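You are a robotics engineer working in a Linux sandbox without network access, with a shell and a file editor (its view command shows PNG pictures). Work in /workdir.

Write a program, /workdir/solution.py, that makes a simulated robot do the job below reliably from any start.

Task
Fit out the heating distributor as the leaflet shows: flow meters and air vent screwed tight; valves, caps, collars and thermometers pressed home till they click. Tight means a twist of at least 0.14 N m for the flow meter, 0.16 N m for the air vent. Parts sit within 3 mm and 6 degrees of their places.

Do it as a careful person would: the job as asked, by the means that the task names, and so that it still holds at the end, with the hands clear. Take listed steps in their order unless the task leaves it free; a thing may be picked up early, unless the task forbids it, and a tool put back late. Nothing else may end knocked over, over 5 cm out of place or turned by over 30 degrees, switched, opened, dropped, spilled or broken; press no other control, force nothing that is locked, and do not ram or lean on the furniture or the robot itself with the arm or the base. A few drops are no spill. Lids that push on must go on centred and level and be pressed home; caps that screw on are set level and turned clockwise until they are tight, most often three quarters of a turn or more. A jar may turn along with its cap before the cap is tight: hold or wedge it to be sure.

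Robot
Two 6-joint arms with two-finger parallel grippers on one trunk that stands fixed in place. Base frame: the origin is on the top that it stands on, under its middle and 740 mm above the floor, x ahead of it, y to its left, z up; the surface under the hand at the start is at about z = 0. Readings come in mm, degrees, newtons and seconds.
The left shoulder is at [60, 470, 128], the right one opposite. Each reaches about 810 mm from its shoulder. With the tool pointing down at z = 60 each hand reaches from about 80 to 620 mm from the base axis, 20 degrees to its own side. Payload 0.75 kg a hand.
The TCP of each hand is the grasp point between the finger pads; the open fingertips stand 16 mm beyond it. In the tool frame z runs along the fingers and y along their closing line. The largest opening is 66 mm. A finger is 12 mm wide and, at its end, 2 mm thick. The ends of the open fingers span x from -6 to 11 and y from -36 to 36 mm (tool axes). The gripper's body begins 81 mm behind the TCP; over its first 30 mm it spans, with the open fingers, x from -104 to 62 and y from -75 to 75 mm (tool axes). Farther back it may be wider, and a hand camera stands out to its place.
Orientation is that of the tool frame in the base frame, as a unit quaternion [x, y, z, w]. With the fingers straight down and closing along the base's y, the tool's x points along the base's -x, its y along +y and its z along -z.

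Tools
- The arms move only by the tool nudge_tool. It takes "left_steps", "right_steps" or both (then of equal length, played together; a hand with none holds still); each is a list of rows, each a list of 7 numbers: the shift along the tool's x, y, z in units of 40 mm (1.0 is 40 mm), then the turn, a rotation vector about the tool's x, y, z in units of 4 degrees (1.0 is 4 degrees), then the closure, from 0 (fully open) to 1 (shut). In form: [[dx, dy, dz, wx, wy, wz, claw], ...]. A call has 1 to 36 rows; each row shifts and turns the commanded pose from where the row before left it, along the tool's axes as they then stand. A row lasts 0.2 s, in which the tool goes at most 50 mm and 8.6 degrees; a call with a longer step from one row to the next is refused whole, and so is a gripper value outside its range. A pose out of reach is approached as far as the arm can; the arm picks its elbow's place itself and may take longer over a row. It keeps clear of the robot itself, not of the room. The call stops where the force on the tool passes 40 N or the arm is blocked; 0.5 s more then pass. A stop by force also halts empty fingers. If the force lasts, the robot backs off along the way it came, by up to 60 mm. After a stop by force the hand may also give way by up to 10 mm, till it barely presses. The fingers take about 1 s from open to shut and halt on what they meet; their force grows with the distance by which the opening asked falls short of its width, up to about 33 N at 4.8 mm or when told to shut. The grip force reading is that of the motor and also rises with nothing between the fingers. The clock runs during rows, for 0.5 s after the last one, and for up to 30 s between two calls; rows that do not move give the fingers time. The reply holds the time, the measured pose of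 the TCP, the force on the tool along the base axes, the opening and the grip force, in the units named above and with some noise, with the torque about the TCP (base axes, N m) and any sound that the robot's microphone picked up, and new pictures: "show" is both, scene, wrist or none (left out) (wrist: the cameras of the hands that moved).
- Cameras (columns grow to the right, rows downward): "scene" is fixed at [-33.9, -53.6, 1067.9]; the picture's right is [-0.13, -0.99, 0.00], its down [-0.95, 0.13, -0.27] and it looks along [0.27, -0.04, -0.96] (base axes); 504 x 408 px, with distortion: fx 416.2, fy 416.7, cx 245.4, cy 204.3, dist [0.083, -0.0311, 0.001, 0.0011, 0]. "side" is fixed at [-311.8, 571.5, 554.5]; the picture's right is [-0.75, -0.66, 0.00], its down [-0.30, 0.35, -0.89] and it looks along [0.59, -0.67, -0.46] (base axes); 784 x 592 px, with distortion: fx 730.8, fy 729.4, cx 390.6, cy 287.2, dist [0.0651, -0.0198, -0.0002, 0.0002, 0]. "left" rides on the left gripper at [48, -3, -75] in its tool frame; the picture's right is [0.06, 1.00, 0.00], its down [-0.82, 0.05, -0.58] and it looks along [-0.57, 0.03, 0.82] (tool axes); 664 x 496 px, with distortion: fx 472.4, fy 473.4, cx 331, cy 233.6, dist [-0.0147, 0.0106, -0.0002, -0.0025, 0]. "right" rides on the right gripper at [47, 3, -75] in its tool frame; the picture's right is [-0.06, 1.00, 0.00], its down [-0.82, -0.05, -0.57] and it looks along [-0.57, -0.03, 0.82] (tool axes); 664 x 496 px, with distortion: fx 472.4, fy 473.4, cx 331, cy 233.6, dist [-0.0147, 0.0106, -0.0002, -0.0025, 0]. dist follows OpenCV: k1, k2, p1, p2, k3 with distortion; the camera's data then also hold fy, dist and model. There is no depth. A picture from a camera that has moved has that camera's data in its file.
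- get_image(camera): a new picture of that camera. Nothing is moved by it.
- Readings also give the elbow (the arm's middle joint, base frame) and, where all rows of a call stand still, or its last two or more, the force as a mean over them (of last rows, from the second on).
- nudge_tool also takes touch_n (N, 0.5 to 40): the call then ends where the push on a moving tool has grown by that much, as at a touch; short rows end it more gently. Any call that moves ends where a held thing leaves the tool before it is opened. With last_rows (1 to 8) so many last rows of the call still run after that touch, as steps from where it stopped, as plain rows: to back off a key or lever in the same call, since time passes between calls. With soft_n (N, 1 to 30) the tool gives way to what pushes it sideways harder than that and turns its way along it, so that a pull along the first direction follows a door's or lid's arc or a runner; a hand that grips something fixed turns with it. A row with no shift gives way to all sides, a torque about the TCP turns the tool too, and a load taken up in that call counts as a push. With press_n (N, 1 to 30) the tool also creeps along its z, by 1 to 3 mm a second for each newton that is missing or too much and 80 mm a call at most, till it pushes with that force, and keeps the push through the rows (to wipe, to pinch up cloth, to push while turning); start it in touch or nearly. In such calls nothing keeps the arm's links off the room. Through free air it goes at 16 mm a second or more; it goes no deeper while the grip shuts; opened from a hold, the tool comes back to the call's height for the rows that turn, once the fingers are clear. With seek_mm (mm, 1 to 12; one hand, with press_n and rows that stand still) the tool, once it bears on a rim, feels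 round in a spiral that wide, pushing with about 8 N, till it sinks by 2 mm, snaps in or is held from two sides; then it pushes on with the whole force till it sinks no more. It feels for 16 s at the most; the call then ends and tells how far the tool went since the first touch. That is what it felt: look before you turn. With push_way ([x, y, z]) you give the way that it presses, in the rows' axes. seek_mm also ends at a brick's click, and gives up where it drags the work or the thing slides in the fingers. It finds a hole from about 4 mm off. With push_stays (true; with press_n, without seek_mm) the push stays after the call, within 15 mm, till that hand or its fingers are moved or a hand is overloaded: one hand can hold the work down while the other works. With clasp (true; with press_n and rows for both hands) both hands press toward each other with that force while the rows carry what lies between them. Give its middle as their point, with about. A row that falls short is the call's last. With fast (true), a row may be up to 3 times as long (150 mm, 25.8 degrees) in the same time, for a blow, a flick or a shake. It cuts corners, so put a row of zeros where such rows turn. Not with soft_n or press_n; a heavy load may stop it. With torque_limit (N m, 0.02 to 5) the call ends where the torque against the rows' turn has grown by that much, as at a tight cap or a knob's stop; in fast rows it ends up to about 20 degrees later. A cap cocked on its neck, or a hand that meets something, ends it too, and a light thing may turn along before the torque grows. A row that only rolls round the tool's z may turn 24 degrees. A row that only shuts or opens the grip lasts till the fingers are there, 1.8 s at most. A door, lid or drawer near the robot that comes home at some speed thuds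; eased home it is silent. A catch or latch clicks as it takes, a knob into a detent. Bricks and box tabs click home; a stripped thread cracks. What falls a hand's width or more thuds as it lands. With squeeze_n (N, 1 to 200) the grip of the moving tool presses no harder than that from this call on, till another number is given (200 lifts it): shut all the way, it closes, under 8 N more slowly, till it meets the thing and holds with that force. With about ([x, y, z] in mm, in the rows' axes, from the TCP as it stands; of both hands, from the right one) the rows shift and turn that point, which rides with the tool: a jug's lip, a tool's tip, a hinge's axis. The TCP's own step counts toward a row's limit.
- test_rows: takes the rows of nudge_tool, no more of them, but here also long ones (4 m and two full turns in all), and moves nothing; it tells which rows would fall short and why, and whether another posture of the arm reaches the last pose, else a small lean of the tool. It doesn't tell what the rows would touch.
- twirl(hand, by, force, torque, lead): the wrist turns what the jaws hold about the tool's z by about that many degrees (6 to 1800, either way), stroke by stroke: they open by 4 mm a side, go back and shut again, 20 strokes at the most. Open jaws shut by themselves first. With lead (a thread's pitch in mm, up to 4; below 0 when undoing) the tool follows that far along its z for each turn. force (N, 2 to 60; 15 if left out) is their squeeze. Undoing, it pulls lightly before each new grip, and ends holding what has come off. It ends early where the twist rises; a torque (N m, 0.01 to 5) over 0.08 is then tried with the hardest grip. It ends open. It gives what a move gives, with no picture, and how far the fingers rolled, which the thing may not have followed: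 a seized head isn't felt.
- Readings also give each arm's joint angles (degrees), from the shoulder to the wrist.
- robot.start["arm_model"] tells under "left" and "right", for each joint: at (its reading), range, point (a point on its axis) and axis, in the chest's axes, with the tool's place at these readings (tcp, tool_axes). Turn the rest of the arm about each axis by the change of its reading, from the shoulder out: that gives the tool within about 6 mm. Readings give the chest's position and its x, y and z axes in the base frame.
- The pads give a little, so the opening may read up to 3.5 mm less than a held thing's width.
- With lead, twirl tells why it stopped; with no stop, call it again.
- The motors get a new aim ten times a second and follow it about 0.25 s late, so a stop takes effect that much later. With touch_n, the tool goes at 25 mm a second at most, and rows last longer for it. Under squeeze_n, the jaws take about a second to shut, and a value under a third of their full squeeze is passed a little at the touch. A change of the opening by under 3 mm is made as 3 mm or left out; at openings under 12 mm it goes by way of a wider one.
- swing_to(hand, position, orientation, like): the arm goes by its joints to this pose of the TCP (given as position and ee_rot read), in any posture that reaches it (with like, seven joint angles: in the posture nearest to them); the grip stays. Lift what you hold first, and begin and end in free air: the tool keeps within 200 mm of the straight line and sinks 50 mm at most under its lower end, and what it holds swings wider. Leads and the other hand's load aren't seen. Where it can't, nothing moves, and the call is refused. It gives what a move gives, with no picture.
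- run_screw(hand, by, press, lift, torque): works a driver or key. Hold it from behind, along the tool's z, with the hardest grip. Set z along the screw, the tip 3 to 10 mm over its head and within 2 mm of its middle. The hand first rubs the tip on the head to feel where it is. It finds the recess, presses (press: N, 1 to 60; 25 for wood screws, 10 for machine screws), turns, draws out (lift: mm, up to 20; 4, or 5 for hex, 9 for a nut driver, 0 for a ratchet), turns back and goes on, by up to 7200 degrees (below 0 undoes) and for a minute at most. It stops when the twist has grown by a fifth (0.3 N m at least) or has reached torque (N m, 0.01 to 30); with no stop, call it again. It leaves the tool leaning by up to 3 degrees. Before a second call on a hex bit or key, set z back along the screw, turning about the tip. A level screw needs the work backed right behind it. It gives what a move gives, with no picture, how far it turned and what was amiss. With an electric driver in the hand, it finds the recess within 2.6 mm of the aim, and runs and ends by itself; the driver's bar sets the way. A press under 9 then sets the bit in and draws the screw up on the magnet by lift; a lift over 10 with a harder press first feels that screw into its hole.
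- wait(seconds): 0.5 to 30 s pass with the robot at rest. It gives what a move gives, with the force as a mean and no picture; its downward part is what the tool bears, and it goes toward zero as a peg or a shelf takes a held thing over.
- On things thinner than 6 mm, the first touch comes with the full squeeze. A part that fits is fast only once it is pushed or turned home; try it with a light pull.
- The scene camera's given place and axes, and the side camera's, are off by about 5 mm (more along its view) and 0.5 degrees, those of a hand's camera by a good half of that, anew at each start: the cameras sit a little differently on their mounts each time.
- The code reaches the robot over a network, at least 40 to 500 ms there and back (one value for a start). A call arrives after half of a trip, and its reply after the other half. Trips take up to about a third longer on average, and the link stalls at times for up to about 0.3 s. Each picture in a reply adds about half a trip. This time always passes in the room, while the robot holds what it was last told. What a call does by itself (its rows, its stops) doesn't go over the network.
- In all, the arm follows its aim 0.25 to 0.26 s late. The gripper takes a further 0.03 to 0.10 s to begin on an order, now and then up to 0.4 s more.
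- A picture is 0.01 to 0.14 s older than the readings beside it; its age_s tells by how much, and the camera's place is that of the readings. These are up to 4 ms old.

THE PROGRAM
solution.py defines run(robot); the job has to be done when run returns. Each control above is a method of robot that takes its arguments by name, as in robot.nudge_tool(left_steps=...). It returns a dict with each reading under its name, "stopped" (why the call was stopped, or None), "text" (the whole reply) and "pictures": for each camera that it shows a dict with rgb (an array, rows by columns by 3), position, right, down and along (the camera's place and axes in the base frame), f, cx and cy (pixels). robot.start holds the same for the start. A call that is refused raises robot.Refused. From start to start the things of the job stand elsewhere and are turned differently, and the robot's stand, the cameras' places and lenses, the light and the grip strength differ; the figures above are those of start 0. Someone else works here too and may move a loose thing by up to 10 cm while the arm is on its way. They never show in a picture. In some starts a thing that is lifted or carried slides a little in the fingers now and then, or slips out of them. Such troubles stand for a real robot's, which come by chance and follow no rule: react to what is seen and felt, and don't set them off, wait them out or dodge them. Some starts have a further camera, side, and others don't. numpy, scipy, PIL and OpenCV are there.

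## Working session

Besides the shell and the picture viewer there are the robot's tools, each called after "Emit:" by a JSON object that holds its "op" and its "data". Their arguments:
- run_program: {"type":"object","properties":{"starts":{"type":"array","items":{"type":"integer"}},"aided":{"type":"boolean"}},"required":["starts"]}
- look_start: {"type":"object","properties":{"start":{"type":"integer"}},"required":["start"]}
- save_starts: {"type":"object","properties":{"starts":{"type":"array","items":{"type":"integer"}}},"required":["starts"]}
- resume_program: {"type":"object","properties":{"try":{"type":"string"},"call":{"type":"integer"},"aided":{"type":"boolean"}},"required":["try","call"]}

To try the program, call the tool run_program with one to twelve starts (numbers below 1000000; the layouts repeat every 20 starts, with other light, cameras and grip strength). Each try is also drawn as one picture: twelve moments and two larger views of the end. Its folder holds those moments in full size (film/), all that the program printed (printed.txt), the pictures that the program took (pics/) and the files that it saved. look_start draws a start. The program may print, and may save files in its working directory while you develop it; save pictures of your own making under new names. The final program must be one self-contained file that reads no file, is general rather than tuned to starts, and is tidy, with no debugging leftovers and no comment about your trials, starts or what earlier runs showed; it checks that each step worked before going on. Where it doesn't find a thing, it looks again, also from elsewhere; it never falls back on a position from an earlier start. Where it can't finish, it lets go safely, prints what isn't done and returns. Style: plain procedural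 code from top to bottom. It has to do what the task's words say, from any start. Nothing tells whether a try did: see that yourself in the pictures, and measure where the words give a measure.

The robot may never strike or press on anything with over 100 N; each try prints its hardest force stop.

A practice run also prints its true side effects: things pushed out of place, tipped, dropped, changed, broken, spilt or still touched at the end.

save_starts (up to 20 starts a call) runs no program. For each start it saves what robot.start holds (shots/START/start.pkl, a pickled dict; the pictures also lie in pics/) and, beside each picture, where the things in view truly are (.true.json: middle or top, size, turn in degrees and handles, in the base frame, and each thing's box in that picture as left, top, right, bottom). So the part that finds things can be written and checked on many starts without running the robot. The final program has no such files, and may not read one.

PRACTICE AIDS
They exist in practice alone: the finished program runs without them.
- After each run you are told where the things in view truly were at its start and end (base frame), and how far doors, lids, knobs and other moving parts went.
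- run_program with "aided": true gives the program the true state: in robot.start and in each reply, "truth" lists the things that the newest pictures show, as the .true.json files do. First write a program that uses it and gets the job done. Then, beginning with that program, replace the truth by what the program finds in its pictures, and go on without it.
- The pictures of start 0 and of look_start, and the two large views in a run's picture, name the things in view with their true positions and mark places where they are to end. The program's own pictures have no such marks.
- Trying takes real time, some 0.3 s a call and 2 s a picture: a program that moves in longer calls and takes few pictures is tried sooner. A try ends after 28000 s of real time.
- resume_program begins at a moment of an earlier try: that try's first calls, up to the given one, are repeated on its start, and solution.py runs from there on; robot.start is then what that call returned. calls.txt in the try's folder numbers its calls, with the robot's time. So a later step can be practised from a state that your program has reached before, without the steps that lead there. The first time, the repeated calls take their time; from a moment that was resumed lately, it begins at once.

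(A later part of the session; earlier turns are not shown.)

Emit:
{"op": "run_program", "data": {"starts": [100,101,102,103,104,105,106,107,108,109]}}

```text
start 100: the program ran to its end; ended at 2087 s after 578 calls; force stops 0; side effects: none; picture: runs/031_start100/film.png
truly, at the start (base frame, mm): heating distributor middle [290.0, -45.0, 47.0], turned -90.0 degrees; valve insert middle [338.0, 341.0, 21.0], turned -90.0 degrees; valve cap middle [268.0, 341.0, 18.0], turned -90.0 degrees; flow meter middle [329.0, -246.0, 19.0], turned -121.0 degrees; locking collar middle [247.0, -262.0, 10.0], turned 167.0 degrees; valve insert middle [324.0, 228.0, 16.0], turned 68.0 degrees; valve cap middle [296.0, 277.0, 18.0], turned 148.0 degrees; flow meter middle [311.0, -340.0, 16.0], turned -42.0 degrees; locking collar middle [260.0, -365.0, 10.0], turned -90.0 degrees; valve insert middle [240.0, 289.0, 16.0], turned 19.0 degrees; valve cap middle [240.0, 176.0, 18.0], turned 161.0 degrees; flow meter middle [330.0, -443.0, 37.0], turned -90.0 degrees; locking collar middle [260.0, -443.0, 10.0], turned -90.0 degrees; air vent middle [400.0, -443.0, 37.0], turned -90.0 degrees; red thermometer middle [400.0, -287.0, 23.0], turned -90.0 degrees; blue thermometer middle [407.0, 263.0, 23.0], turned -90.0 degrees
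truly, at the end (base frame, mm): heating distributor middle [289.0, -48.0, 47.0], turned -91.0 degrees; valve insert middle [249.0, -53.0, 89.0], turned -104.0 degrees; valve cap middle [249.0, -53.0, 99.0], turned -158.0 degrees; flow meter middle [330.0, 2.0, 105.0], turned 115.0 degrees; locking collar middle [328.0, -110.0, 96.0], turned 138.0 degrees; valve insert middle [250.0, 3.0, 89.0], turned -134.0 degrees; valve cap middle [250.0, 3.0, 99.0], turned 89.0 degrees; flow meter middle [328.0, -110.0, 105.0], turned -169.0 degrees; locking collar middle [329.0, -54.0, 96.0], turned -15.0 degrees; valve insert middle [248.0, -109.0, 89.0], turned 84.0 degrees; valve cap middle [248.0, -109.0, 99.0], turned 107.0 degrees; flow meter middle [329.0, -54.0, 105.0], turned -61.0 degrees; locking collar middle [330.0, 2.0, 96.0], turned -150.0 degrees; air vent middle [328.0, -166.0, 105.0], turned 76.0 degrees; red thermometer middle [330.0, 58.0, 91.0], turned -87.0 degrees; blue thermometer middle [250.0, 59.0, 92.0], turned -84.0 degrees
Setback: the valve insert is not where it was
The distributor is fitted out.

start 101: the program ran to its end; ended at 2231 s after 656 calls; force stops 1, the hardest at 40 N; side effects: none; picture: runs/031_start101/film.png
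truly, at the start (base frame, mm): heating distributor middle [309.0, 40.0, 47.0], turned -89.0 degrees; valve insert middle [331.0, 434.0, 21.0], turned -89.0 degrees; valve cap middle [261.0, 433.0, 18.0], turned -89.0 degrees; flow meter middle [313.0, -173.0, 16.0], turned -64.0 degrees; locking collar middle [255.0, -155.0, 10.0], turned -76.0 degrees; valve insert middle [359.0, 309.0, 16.0], turned 6.0 degrees; valve cap middle [281.0, 329.0, 18.0], turned -69.0 degrees; flow meter middle [364.0, -269.0, 16.0], turned -115.0 degrees; locking collar middle [245.0, -250.0, 10.0], turned -41.0 degrees; valve insert middle [339.0, 247.0, 16.0], turned 158.0 degrees; valve cap middle [274.0, 270.0, 18.0], turned 96.0 degrees; flow meter middle [330.0, -343.0, 37.0], turned -90.0 degrees; locking collar middle [260.0, -343.0, 10.0], turned -90.0 degrees; air vent middle [400.0, -343.0, 37.0], turned -90.0 degrees; red thermometer middle [400.0, -187.0, 23.0], turned -90.0 degrees; blue thermometer middle [403.0, 358.0, 23.0], turned -89.0 degrees
truly, at the end (base frame, mm): heating distributor middle [309.0, 40.0, 47.0], turned -89.0 degrees; valve insert middle [268.0, 89.0, 89.0], turned -136.0 degrees; valve cap middle [270.0, -23.0, 99.0], turned -41.0 degrees; flow meter middle [349.0, 35.0, 105.0], turned -22.0 degrees; locking collar middle [350.0, -21.0, 96.0], turned -105.0 degrees; valve insert middle [270.0, -23.0, 89.0], turned -57.0 degrees; valve cap middle [268.0, 89.0, 99.0], turned -66.0 degrees; flow meter middle [350.0, -21.0, 105.0], turned -52.0 degrees; locking collar middle [348.0, 91.0, 96.0], turned 44.0 degrees; valve insert middle [269.0, 33.0, 89.0], turned 151.0 degrees; valve cap middle [269.0, 33.0, 99.0], turned 43.0 degrees; flow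 meter middle [348.0, 91.0, 105.0], turned -4.0 degrees; locking collar middle [349.0, 35.0, 96.0], turned -93.0 degrees; air vent middle [352.0, -77.0, 105.0], turned -17.0 degrees; red thermometer middle [346.0, 147.0, 92.0], turned -70.0 degrees; blue thermometer middle [266.0, 145.0, 91.0], turned -85.0 degrees
Setback: the red thermometer did not go into its seat
The distributor is fitted out.

start 102: the program ran to its end; ended at 1343 s after 345 calls; force stops 0; side effects: none; picture: runs/031_start102/film.png
truly, at the start (base frame, mm): heating distributor middle [316.0, 10.0, 47.0], turned -91.0 degrees; valve insert middle [330.0, 393.0, 21.0], turned -90.0 degrees; valve cap middle [260.0, 393.0, 18.0], turned -90.0 degrees; flow meter middle [351.0, -204.0, 19.0], turned -87.0 degrees; locking collar middle [281.0, -233.0, 10.0], turned -16.0 degrees; valve insert middle [307.0, 342.0, 16.0], turned -118.0 degrees; valve cap middle [240.0, 306.0, 18.0], turned 70.0 degrees; flow meter middle [351.0, -296.0, 16.0], turned -26.0 degrees; locking collar middle [260.0, -315.0, 10.0], turned -90.0 degrees; valve insert middle [324.0, 285.0, 16.0], turned 88.0 degrees; valve cap middle [282.0, 209.0, 18.0], turned -141.0 degrees; flow meter middle [330.0, -393.0, 37.0], turned -90.0 degrees; locking collar middle [260.0, -393.0, 10.0], turned -90.0 degrees; air vent middle [400.0, -393.0, 37.0], turned -90.0 degrees; red thermometer middle [400.0, -237.0, 23.0], turned -90.0 degrees; blue thermometer middle [400.0, 315.0, 23.0], turned -90.0 degrees
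truly, at the end (base frame, mm): heating distributor middle [315.0, 9.0, 47.0], turned -92.0 degrees; valve insert middle [330.0, 393.0, 21.0], turned -90.0 degrees; valve cap middle [260.0, 393.0, 18.0], turned -90.0 degrees; flow meter middle [353.0, -54.0, 105.0], turned 6.0 degrees; locking collar middle [353.0, -54.0, 96.0], turned -46.0 degrees; valve insert middle [307.0, 342.0, 16.0], turned -118.0 degrees; valve cap middle [240.0, 306.0, 18.0], turned 70.0 degrees; flow meter middle [355.0, 2.0, 105.0], turned 177.0 degrees; locking collar middle [286.0, -361.0, 10.0], turned -34.0 degrees; valve insert middle [324.0, 285.0, 16.0], turned 88.0 degrees; valve cap middle [282.0, 209.0, 18.0], turned -141.0 degrees; flow meter middle [357.0, 58.0, 105.0], turned -68.0 degrees; locking collar middle [355.0, 2.0, 96.0], turned 28.0 degrees; air vent middle [351.0, -110.0, 105.0], turned -24.0 degrees; red thermometer middle [400.0, -237.0, 23.0], turned -90.0 degrees; blue thermometer middle [400.0, 315.0, 23.0], turned -90.0 degrees
Setback: the fingers did not get the flow meter
Setback: no free way
Setback: no free way
Setback: no free way
Setback: no free way
Setback: no free way
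Setback: no free way
Setback: no free way
Setback: no free way
Setback: no free way
Setback: no free way
Stopped: the collar could not be fitted
Not done: collar, valve insert, valve insert, valve insert, cap, cap, cap, red thermometer, blue thermometer

start 103: the program ran to its end; ended at 1928 s after 602 calls; force stops 1, the hardest at 40 N; side effects: none; picture: runs/031_start103/film.png
truly, at the start (base frame, mm): heating distributor middle [301.0, -5.0, 47.0], turned -88.0 degrees; valve insert middle [334.0, 394.0, 21.0], turned -93.0 degrees; valve cap middle [265.0, 398.0, 18.0], turned -93.0 degrees; flow meter middle [234.0, -238.0, 16.0], turned 29.0 degrees; locking collar middle [281.0, -219.0, 10.0], turned -166.0 degrees; valve insert middle [368.0, 263.0, 15.0], turned 35.0 degrees; valve cap middle [261.0, 320.0, 18.0], turned -93.0 degrees; flow meter middle [352.0, -342.0, 16.0], turned 49.0 degrees; locking collar middle [255.0, -344.0, 10.0], turned 84.0 degrees; valve insert middle [319.0, 350.0, 15.0], turned 41.0 degrees; valve cap middle [252.0, 264.0, 18.0], turned 5.0 degrees; flow meter middle [330.0, -393.0, 37.0], turned -90.0 degrees; locking collar middle [260.0, -393.0, 10.0], turned -90.0 degrees; air vent middle [400.0, -393.0, 37.0], turned -90.0 degrees; red thermometer middle [400.0, -237.0, 23.0], turned -90.0 degrees; blue thermometer middle [400.0, 313.0, 23.0], turned -93.0 degrees
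truly, at the end (base frame, mm): heating distributor middle [304.0, -5.0, 47.0], turned -87.0 degrees; valve insert middle [265.0, -13.0, 89.0], turned -170.0 degrees; valve cap middle [267.0, -69.0, 100.0], turned -70.0 degrees; flow meter middle [347.0, -65.0, 105.0], turned -142.0 degrees; locking collar middle [342.0, 47.0, 96.0], turned 174.0 degrees; valve insert middle [262.0, 43.0, 89.0], turned 51.0 degrees; valve cap middle [265.0, -13.0, 99.0], turned -158.0 degrees; flow meter middle [345.0, -9.0, 105.0], turned 137.0 degrees; locking collar middle [347.0, -65.0, 96.0], turned 59.0 degrees; valve insert middle [268.0, -69.0, 89.0], turned 167.0 degrees; valve cap middle [262.0, 43.0, 99.0], turned 23.0 degrees; flow meter middle [342.0, 47.0, 105.0], turned -63.0 degrees; locking collar middle [345.0, -9.0, 96.0], turned 33.0 degrees; air vent middle [350.0, -121.0, 105.0], turned 4.0 degrees; red thermometer middle [339.0, 103.0, 91.0], turned -75.0 degrees; blue thermometer middle [259.0, 99.0, 91.0], turned -75.0 degrees
The distributor is fitted out.

start 104: the program ran to its end; ended at 1987 s after 611 calls; force stops 2, the hardest at 40 N; side effects: none; picture: runs/031_start104/film.png
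truly, at the start (base frame, mm): heating distributor middle [298.0, 0.0, 47.0], turned -84.0 degrees; valve insert middle [327.0, 393.0, 21.0], turned -87.0 degrees; valve cap middle [257.0, 389.0, 18.0], turned -87.0 degrees; flow meter middle [330.0, -237.0, 37.0], turned -90.0 degrees; locking collar middle [276.0, -264.0, 10.0], turned -166.0 degrees; valve insert middle [355.0, 372.0, 16.0], turned -74.0 degrees; valve cap middle [289.0, 328.0, 18.0], turned -118.0 degrees; flow meter middle [367.0, -308.0, 16.0], turned -54.0 degrees; locking collar middle [245.0, -329.0, 10.0], turned -132.0 degrees; valve insert middle [309.0, 258.0, 15.0], turned 141.0 degrees; valve cap middle [266.0, 234.0, 18.0], turned -87.0 degrees; flow meter middle [330.0, -393.0, 37.0], turned -90.0 degrees; locking collar middle [260.0, -393.0, 10.0], turned -90.0 degrees; air vent middle [400.0, -393.0, 37.0], turned -90.0 degrees; red thermometer middle [400.0, -237.0, 23.0], turned -90.0 degrees; blue thermometer middle [401.0, 319.0, 23.0], turned -87.0 degrees
truly, at the end (base frame, mm): heating distributor middle [298.0, -3.0, 47.0], turned -86.0 degrees; valve insert middle [258.0, -12.0, 89.0], turned -87.0 degrees; valve cap middle [262.0, -68.0, 99.0], turned -56.0 degrees; flow meter middle [338.0, -6.0, 105.0], turned -106.0 degrees; locking collar middle [342.0, -62.0, 96.0], turned -113.0 degrees; valve insert middle [254.0, 44.0, 89.0], turned -136.0 degrees; valve cap middle [258.0, -12.0, 99.0], turned -107.0 degrees; flow meter middle [342.0, -62.0, 105.0], turned -157.0 degrees; locking collar middle [338.0, -6.0, 96.0], turned -54.0 degrees; valve insert middle [262.0, -68.0, 89.0], turned 113.0 degrees; valve cap middle [254.0, 44.0, 99.0], turned -75.0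 degrees; flow meter middle [334.0, 50.0, 105.0], turned -63.0 degrees; locking collar middle [334.0, 50.0, 96.0], turned 57.0 degrees; air vent middle [346.0, -118.0, 105.0], turned -14.0 degrees; red thermometer middle [330.0, 106.0, 92.0], turned -95.0 degrees; blue thermometer middle [250.0, 100.0, 91.0], turned -85.0 degrees
Setback: the arm was stopped: stopped in row 1 (left hand): the held thing left the tool; the commanded pose is now the measured one
The distributor is fitted out.

start 105: the program ran to its end; ended at 1913 s after 623 calls; force stops 1, the hardest at 40 N; side effects: none; picture: runs/031_start105/film.png
truly, at the start (base frame, mm): heating distributor middle [320.0, 0.0, 47.0], turned -90.0 degrees; valve insert middle [330.0, 393.0, 21.0], turned -90.0 degrees; valve cap middle [260.0, 393.0, 18.0], turned -90.0 degrees; flow meter middle [330.0, -237.0, 37.0], turned -90.0 degrees; locking collar middle [272.0, -203.0, 10.0], turned -112.0 degrees; valve insert middle [363.0, 203.0, 15.0], turned 71.0 degrees; valve cap middle [242.0, 287.0, 18.0], turned -77.0 degrees; flow meter middle [373.0, -300.0, 16.0], turned 16.0 degrees; locking collar middle [266.0, -300.0, 10.0], turned -24.0 degrees; valve insert middle [364.0, 253.0, 15.0], turned 163.0 degrees; valve cap middle [279.0, 221.0, 18.0], turned -172.0 degrees; flow meter middle [330.0, -393.0, 37.0], turned -90.0 degrees; locking collar middle [260.0, -393.0, 10.0], turned -90.0 degrees; air vent middle [400.0, -393.0, 37.0], turned -90.0 degrees; red thermometer middle [400.0, -237.0, 23.0], turned -90.0 degrees; blue thermometer middle [400.0, 315.0, 23.0], turned -90.0 degrees
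truly, at the end (base frame, mm): heating distributor middle [322.0, -1.0, 47.0], turned -90.0 degrees; valve insert middle [282.0, -7.0, 89.0], turned -175.0 degrees; valve cap middle [282.0, -63.0, 99.0], turned 138.0 degrees; flow meter middle [362.0, -7.0, 105.0], turned -111.0 degrees; locking collar middle [362.0, -63.0, 96.0], turned -55.0 degrees; valve cap middle [282.0, -7.0, 99.0], turned -59.0 degrees; flow meter middle [362.0, -63.0, 105.0], turned -29.0 degrees; locking collar middle [362.0, -7.0, 96.0], turned 32.0 degrees; valve insert middle [282.0, 49.0, 89.0], turned 82.0 degrees; valve cap middle [282.0, 49.0, 99.0], turned 158.0 degrees; flow meter middle [362.0, 49.0, 105.0], turned -84.0 degrees; locking collar middle [362.0, 49.0, 96.0], turned 50.0 degrees; air vent middle [363.0, -119.0, 105.0], turned -19.0 degrees; red thermometer middle [362.0, 105.0, 91.0], turned -89.0 degrees; blue thermometer middle [282.0, 105.0, 91.0], turned -79.0 degrees; meter tray middle [329.0, -315.0, 13.0], turned -90.0 degrees
Setback: the fingers did not get the collar
The distributor is fitted out.

start 106: the program ran to its end; ended at 1837 s after 547 calls; force stops 0; side effects: none; picture: runs/031_start106/film.png
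truly, at the start (base frame, mm): heating distributor middle [293.0, -49.0, 47.0], turned -89.0 degrees; valve insert middle [330.0, 335.0, 21.0], turned -89.0 degrees; valve cap middle [260.0, 333.0, 18.0], turned -89.0 degrees; flow meter middle [335.0, -324.0, 16.0], turned -58.0 degrees; locking collar middle [250.0, -265.0, 10.0], turned -13.0 degrees; valve insert middle [349.0, 280.0, 16.0], turned -23.0 degrees; valve cap middle [232.0, 255.0, 18.0], turned -92.0 degrees; flow meter middle [327.0, -367.0, 37.0], turned -90.0 degrees; locking collar middle [243.0, -336.0, 10.0], turned -115.0 degrees; valve insert middle [333.0, 148.0, 16.0], turned -171.0 degrees; valve cap middle [253.0, 200.0, 18.0], turned 142.0 degrees; flow meter middle [328.0, -445.0, 37.0], turned -90.0 degrees; locking collar middle [258.0, -445.0, 10.0], turned -90.0 degrees; air vent middle [398.0, -445.0, 37.0], turned -90.0 degrees; red thermometer middle [397.0, -289.0, 23.0], turned -90.0 degrees; blue thermometer middle [402.0, 258.0, 23.0], turned -89.0 degrees
truly, at the end (base frame, mm): heating distributor middle [293.0, -51.0, 47.0], turned -90.0 degrees; valve insert middle [253.0, -57.0, 89.0], turned 76.0 degrees; valve cap middle [253.0, -57.0, 100.0], turned -158.0 degrees; flow meter middle [333.0, -57.0, 105.0], turned -168.0 degrees; locking collar middle [333.0, -57.0, 96.0], turned -40.0 degrees; valve insert middle [253.0, -113.0, 89.0], turned 160.0 degrees; valve cap middle [253.0, -113.0, 99.0], turned -70.0 degrees; flow meter middle [333.0, -113.0, 105.0], turned -72.0 degrees; locking collar middle [333.0, -113.0, 96.0], turned -71.0 degrees; valve insert middle [253.0, -1.0, 89.0], turned 52.0 degrees; valve cap middle [253.0, -1.0, 99.0], turned 171.0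 degrees; flow meter middle [333.0, -1.0, 105.0], turned -59.0 degrees; locking collar middle [333.0, -1.0, 96.0], turned 56.0 degrees; air vent middle [334.0, -169.0, 105.0], turned 66.0 degrees; red thermometer middle [333.0, 55.0, 92.0], turned -86.0 degrees; blue thermometer middle [253.0, 55.0, 91.0], turned -92.0 degrees
Setback: the arm was stopped: stopped in row 4 (left hand): the held thing left the tool; the commanded pose is now the measured one
The distributor is fitted out.

start 107: the program ran to its end; ended at 1803 s after 563 calls; force stops 0; side effects: none; picture: runs/031_start107/film.png
truly, at the start (base frame, mm): heating distributor middle [320.0, 0.0, 47.0], turned -90.0 degrees; valve insert middle [330.0, 393.0, 21.0], turned -90.0 degrees; valve cap middle [260.0, 393.0, 18.0], turned -90.0 degrees; flow meter middle [315.0, -219.0, 16.0], turned -55.0 degrees; locking collar middle [238.0, -245.0, 10.0], turned -78.0 degrees; valve insert middle [291.0, 211.0, 16.0], turned 125.0 degrees; valve cap middle [258.0, 288.0, 18.0], turned 22.0 degrees; flow meter middle [271.0, -322.0, 16.0], turned -123.0 degrees; locking collar middle [375.0, -342.0, 10.0], turned -174.0 degrees; valve insert middle [358.0, 208.0, 16.0], turned 5.0 degrees; valve cap middle [230.0, 204.0, 18.0], turned 140.0 degrees; flow meter middle [330.0, -393.0, 37.0], turned -90.0 degrees; locking collar middle [260.0, -393.0, 10.0], turned -90.0 degrees; air vent middle [400.0, -393.0, 37.0], turned -90.0 degrees; red thermometer middle [400.0, -237.0, 23.0], turned -90.0 degrees; blue thermometer middle [400.0, 315.0, 23.0], turned -90.0 degrees
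truly, at the end (base frame, mm): heating distributor middle [320.0, 3.0, 47.0], turned -88.0 degrees; valve insert middle [282.0, -60.0, 89.0], turned -103.0 degrees; valve cap middle [282.0, -60.0, 99.0], turned 150.0 degrees; flow meter middle [362.0, -58.0, 105.0], turned -27.0 degrees; locking collar middle [362.0, -58.0, 96.0], turned -27.0 degrees; valve insert middle [280.0, -4.0, 89.0], turned 57.0 degrees; valve cap middle [279.0, 52.0, 99.0], turned -23.0 degrees; flow meter middle [358.0, 54.0, 105.0], turned -148.0 degrees; locking collar middle [360.0, -2.0, 96.0], turned -174.0 degrees; valve cap middle [280.0, -4.0, 99.0], turned 140.0 degrees; flow meter middle [360.0, -2.0, 105.0], turned -90.0 degrees; locking collar middle [358.0, 54.0, 96.0], turned 51.0 degrees; air vent middle [363.0, -114.0, 105.0], turned -14.0 degrees; red thermometer middle [357.0, 110.0, 91.0], turned -86.0 degrees; blue thermometer middle [277.0, 108.0, 91.0], turned -91.0 degrees; plant bay light switch middle [460.0, -555.0, 344.0], turned to 18.0 degrees (shut 0.0, open 18.0)
truly, parts that move: plant bay light switch turns from 0 (shut) to 18 (open) degrees: 18 at the start, 18 to 18 on the way, 18 at the end
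Setback: the cap is not where it was
The distributor is fitted out.

start 108: the program ran to its end; ended at 1859 s after 591 calls; force stops 0; side effects: none; picture: runs/031_start108/film.png
truly, at the start (base frame, mm): heating distributor middle [300.0, -2.0, 47.0], turned -84.0 degrees; valve insert middle [329.0, 405.0, 21.0], turned -91.0 degrees; valve cap middle [259.0, 406.0, 18.0], turned -91.0 degrees; flow meter middle [303.0, -214.0, 16.0], turned -83.0 degrees; locking collar middle [282.0, -245.0, 10.0], turned 90.0 degrees; valve insert middle [370.0, 233.0, 15.0], turned 92.0 degrees; valve cap middle [250.0, 300.0, 18.0], turned 10.0 degrees; flow meter middle [330.0, -264.0, 16.0], turned -63.0 degrees; locking collar middle [260.0, -315.0, 10.0], turned -90.0 degrees; valve insert middle [354.0, 258.0, 15.0], turned -35.0 degrees; valve cap middle [256.0, 250.0, 18.0], turned -91.0 degrees; flow meter middle [330.0, -393.0, 37.0], turned -90.0 degrees; locking collar middle [260.0, -393.0, 10.0], turned -90.0 degrees; air vent middle [400.0, -393.0, 37.0], turned -90.0 degrees; red thermometer middle [400.0, -237.0, 23.0], turned -90.0 degrees; blue thermometer middle [398.0, 326.0, 23.0], turned -91.0 degrees
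truly, at the end (base frame, mm): heating distributor middle [302.0, -6.0, 47.0], turned -85.0 degrees; valve insert middle [263.0, -15.0, 89.0], turned -113.0 degrees; valve cap middle [267.0, -71.0, 99.0], turned -64.0 degrees; flow meter middle [347.0, -64.0, 105.0], turned -14.0 degrees; locking collar middle [347.0, -64.0, 96.0], turned 57.0 degrees; valve insert middle [258.0, 41.0, 89.0], turned -58.0 degrees; valve cap middle [263.0, -15.0, 99.0], turned 14.0 degrees; flow meter middle [342.0, -8.0, 105.0], turned -163.0 degrees; locking collar middle [342.0, -8.0, 96.0], turned -36.0 degrees; valve insert middle [267.0, -71.0, 89.0], turned 147.0 degrees; valve cap middle [258.0, 41.0, 99.0], turned -82.0 degrees; flow meter middle [338.0, 47.0, 105.0], turned -79.0 degrees; locking collar middle [338.0, 47.0, 96.0], turned 53.0 degrees; air vent middle [352.0, -120.0, 105.0], turned -27.0 degrees; red thermometer middle [333.0, 103.0, 91.0], turned -78.0 degrees; blue thermometer middle [253.0, 97.0, 91.0], turned -83.0 degrees
The distributor is fitted out.

start 109: the program ran to its end; ended at 2029 s after 624 calls; force stops 1, the hardest at 40 N; side effects: none; picture: runs/031_start109/film.png
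truly, at the start (base frame, mm): heating distributor middle [320.0, 0.0, 47.0], turned -90.0 degrees; valve insert middle [327.0, 395.0, 21.0], turned -92.0 degrees; valve cap middle [257.0, 397.0, 18.0], turned -92.0 degrees; flow meter middle [314.0, -197.0, 19.0], turned -120.0 degrees; locking collar middle [297.0, -258.0, 10.0], turned 47.0 degrees; valve insert middle [239.0, 306.0, 16.0], turned 1.0 degrees; valve cap middle [280.0, 350.0, 18.0], turned 174.0 degrees; flow meter middle [271.0, -343.0, 16.0], turned 52.0 degrees; locking collar middle [230.0, -291.0, 10.0], turned -149.0 degrees; valve insert middle [354.0, 236.0, 16.0], turned -57.0 degrees; valve cap middle [278.0, 256.0, 18.0], turned 43.0 degrees; flow meter middle [330.0, -393.0, 37.0], turned -90.0 degrees; locking collar middle [260.0, -393.0, 10.0], turned -90.0 degrees; air vent middle [400.0, -393.0, 37.0], turned -90.0 degrees; red thermometer middle [400.0, -237.0, 23.0], turned -90.0 degrees; blue thermometer middle [395.0, 315.0, 23.0], turned -92.0 degrees
truly, at the end (base frame, mm): heating distributor middle [323.0, 2.0, 47.0], turned -88.0 degrees; valve insert middle [285.0, -61.0, 89.0], turned -175.0 degrees; valve cap middle [285.0, -61.0, 99.0], turned -69.0 degrees; flow meter middle [363.0, -2.0, 105.0], turned -153.0 degrees; locking collar middle [365.0, -58.0, 96.0], turned 102.0 degrees; valve insert middle [281.0, 51.0, 89.0], turned 67.0 degrees; valve cap middle [283.0, -5.0, 99.0], turned 167.0 degrees; flow meter middle [365.0, -58.0, 105.0], turned 171.0 degrees; locking collar middle [363.0, -2.0, 96.0], turned -86.0 degrees; valve insert middle [283.0, -5.0, 89.0], turned 172.0 degrees; valve cap middle [281.0, 51.0, 99.0], turned 1.0 degrees; flow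 meter middle [361.0, 54.0, 105.0], turned -63.0 degrees; locking collar middle [361.0, 54.0, 96.0], turned -3.0 degrees; air vent middle [367.0, -114.0, 105.0], turned -21.0 degrees; red thermometer middle [360.0, 110.0, 91.0], turned -90.0 degrees; blue thermometer middle [280.0, 107.0, 91.0], turned -88.0 degrees
Setback: the collar is not where it was
The distributor is fitted out.
```

```bash
cd /workdir && ls && ls runs | tail -15 && ls runs/031_start102 && cat runs/031_start102/printed.txt && wc -l src/* && cmp solution.py bak/solution_031.py && echo same
```

```text
bak
build.sh
e1.py
ed.py
h0.py
h1.py
h2.py
k0.py
lib.py
mont.py
old
pics
pushes.sh
resume.txt
runs
shots
solution.py
src
start0
t1.py
t10.py
t11.py
t12.py
t13.py
t14.py
t15.py
t16.py
t17.py
t18.py
t19.py
t2.py
t20.py
t21.py
t22.py
t23.py
t24.py
t25.py
t26.py
t27.py
t3.py
t30.py
t31.py
t32.py
t33.py
t34.py
t35.py
t36.py
t37.py
t38.py
t39.py
t4.py
t40.py
t41.py
t42.py
t43.py
t44.py
t45.py
t46.py
t47.py
t48.py
t49.py
t5.py
t50.py
t6.py
t7.py
t8.py
t9.py
tr.sh
v
x1.py
x10.py
x11.py
x2.py
x3.py
x4.py
x5.py
x6.py
x7.py
x8.py
x9.py
xc.py
027_start64
027_start65
028_start61
029_start60
030_start60
031_start100
031_start101
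031_start102
031_start103
031_start104
031_start105
031_start106
031_start107
031_start108
031_start109
calls.txt
film
film.png
pics
printed.txt
solution.py
Setback: the fingers did not get the flow meter
Setback: no free way
Setback: no free way
Setback: no free way
Setback: no free way
Setback: no free way
Setback: no free way
Setback: no free way
Setback: no free way
Setback: no free way
Setback: no free way
Stopped: the collar could not be fitted
Not done: collar, valve insert, valve insert, valve insert, cap, cap, cap, red thermometer, blue thermometer
   25 src/a_head.py
   72 src/b_geom.py
  147 src/c_shapes.py
  207 src/d_arm.py
  266 src/e_vision.py
  168 src/f_room.py
  121 src/g_calib.py
  199 src/h_survey.py
  231 src/i_plan.py
  218 src/j_hands.py
  197 src/k_fasten.py
  181 src/m_job.py
 2032 total
same
```

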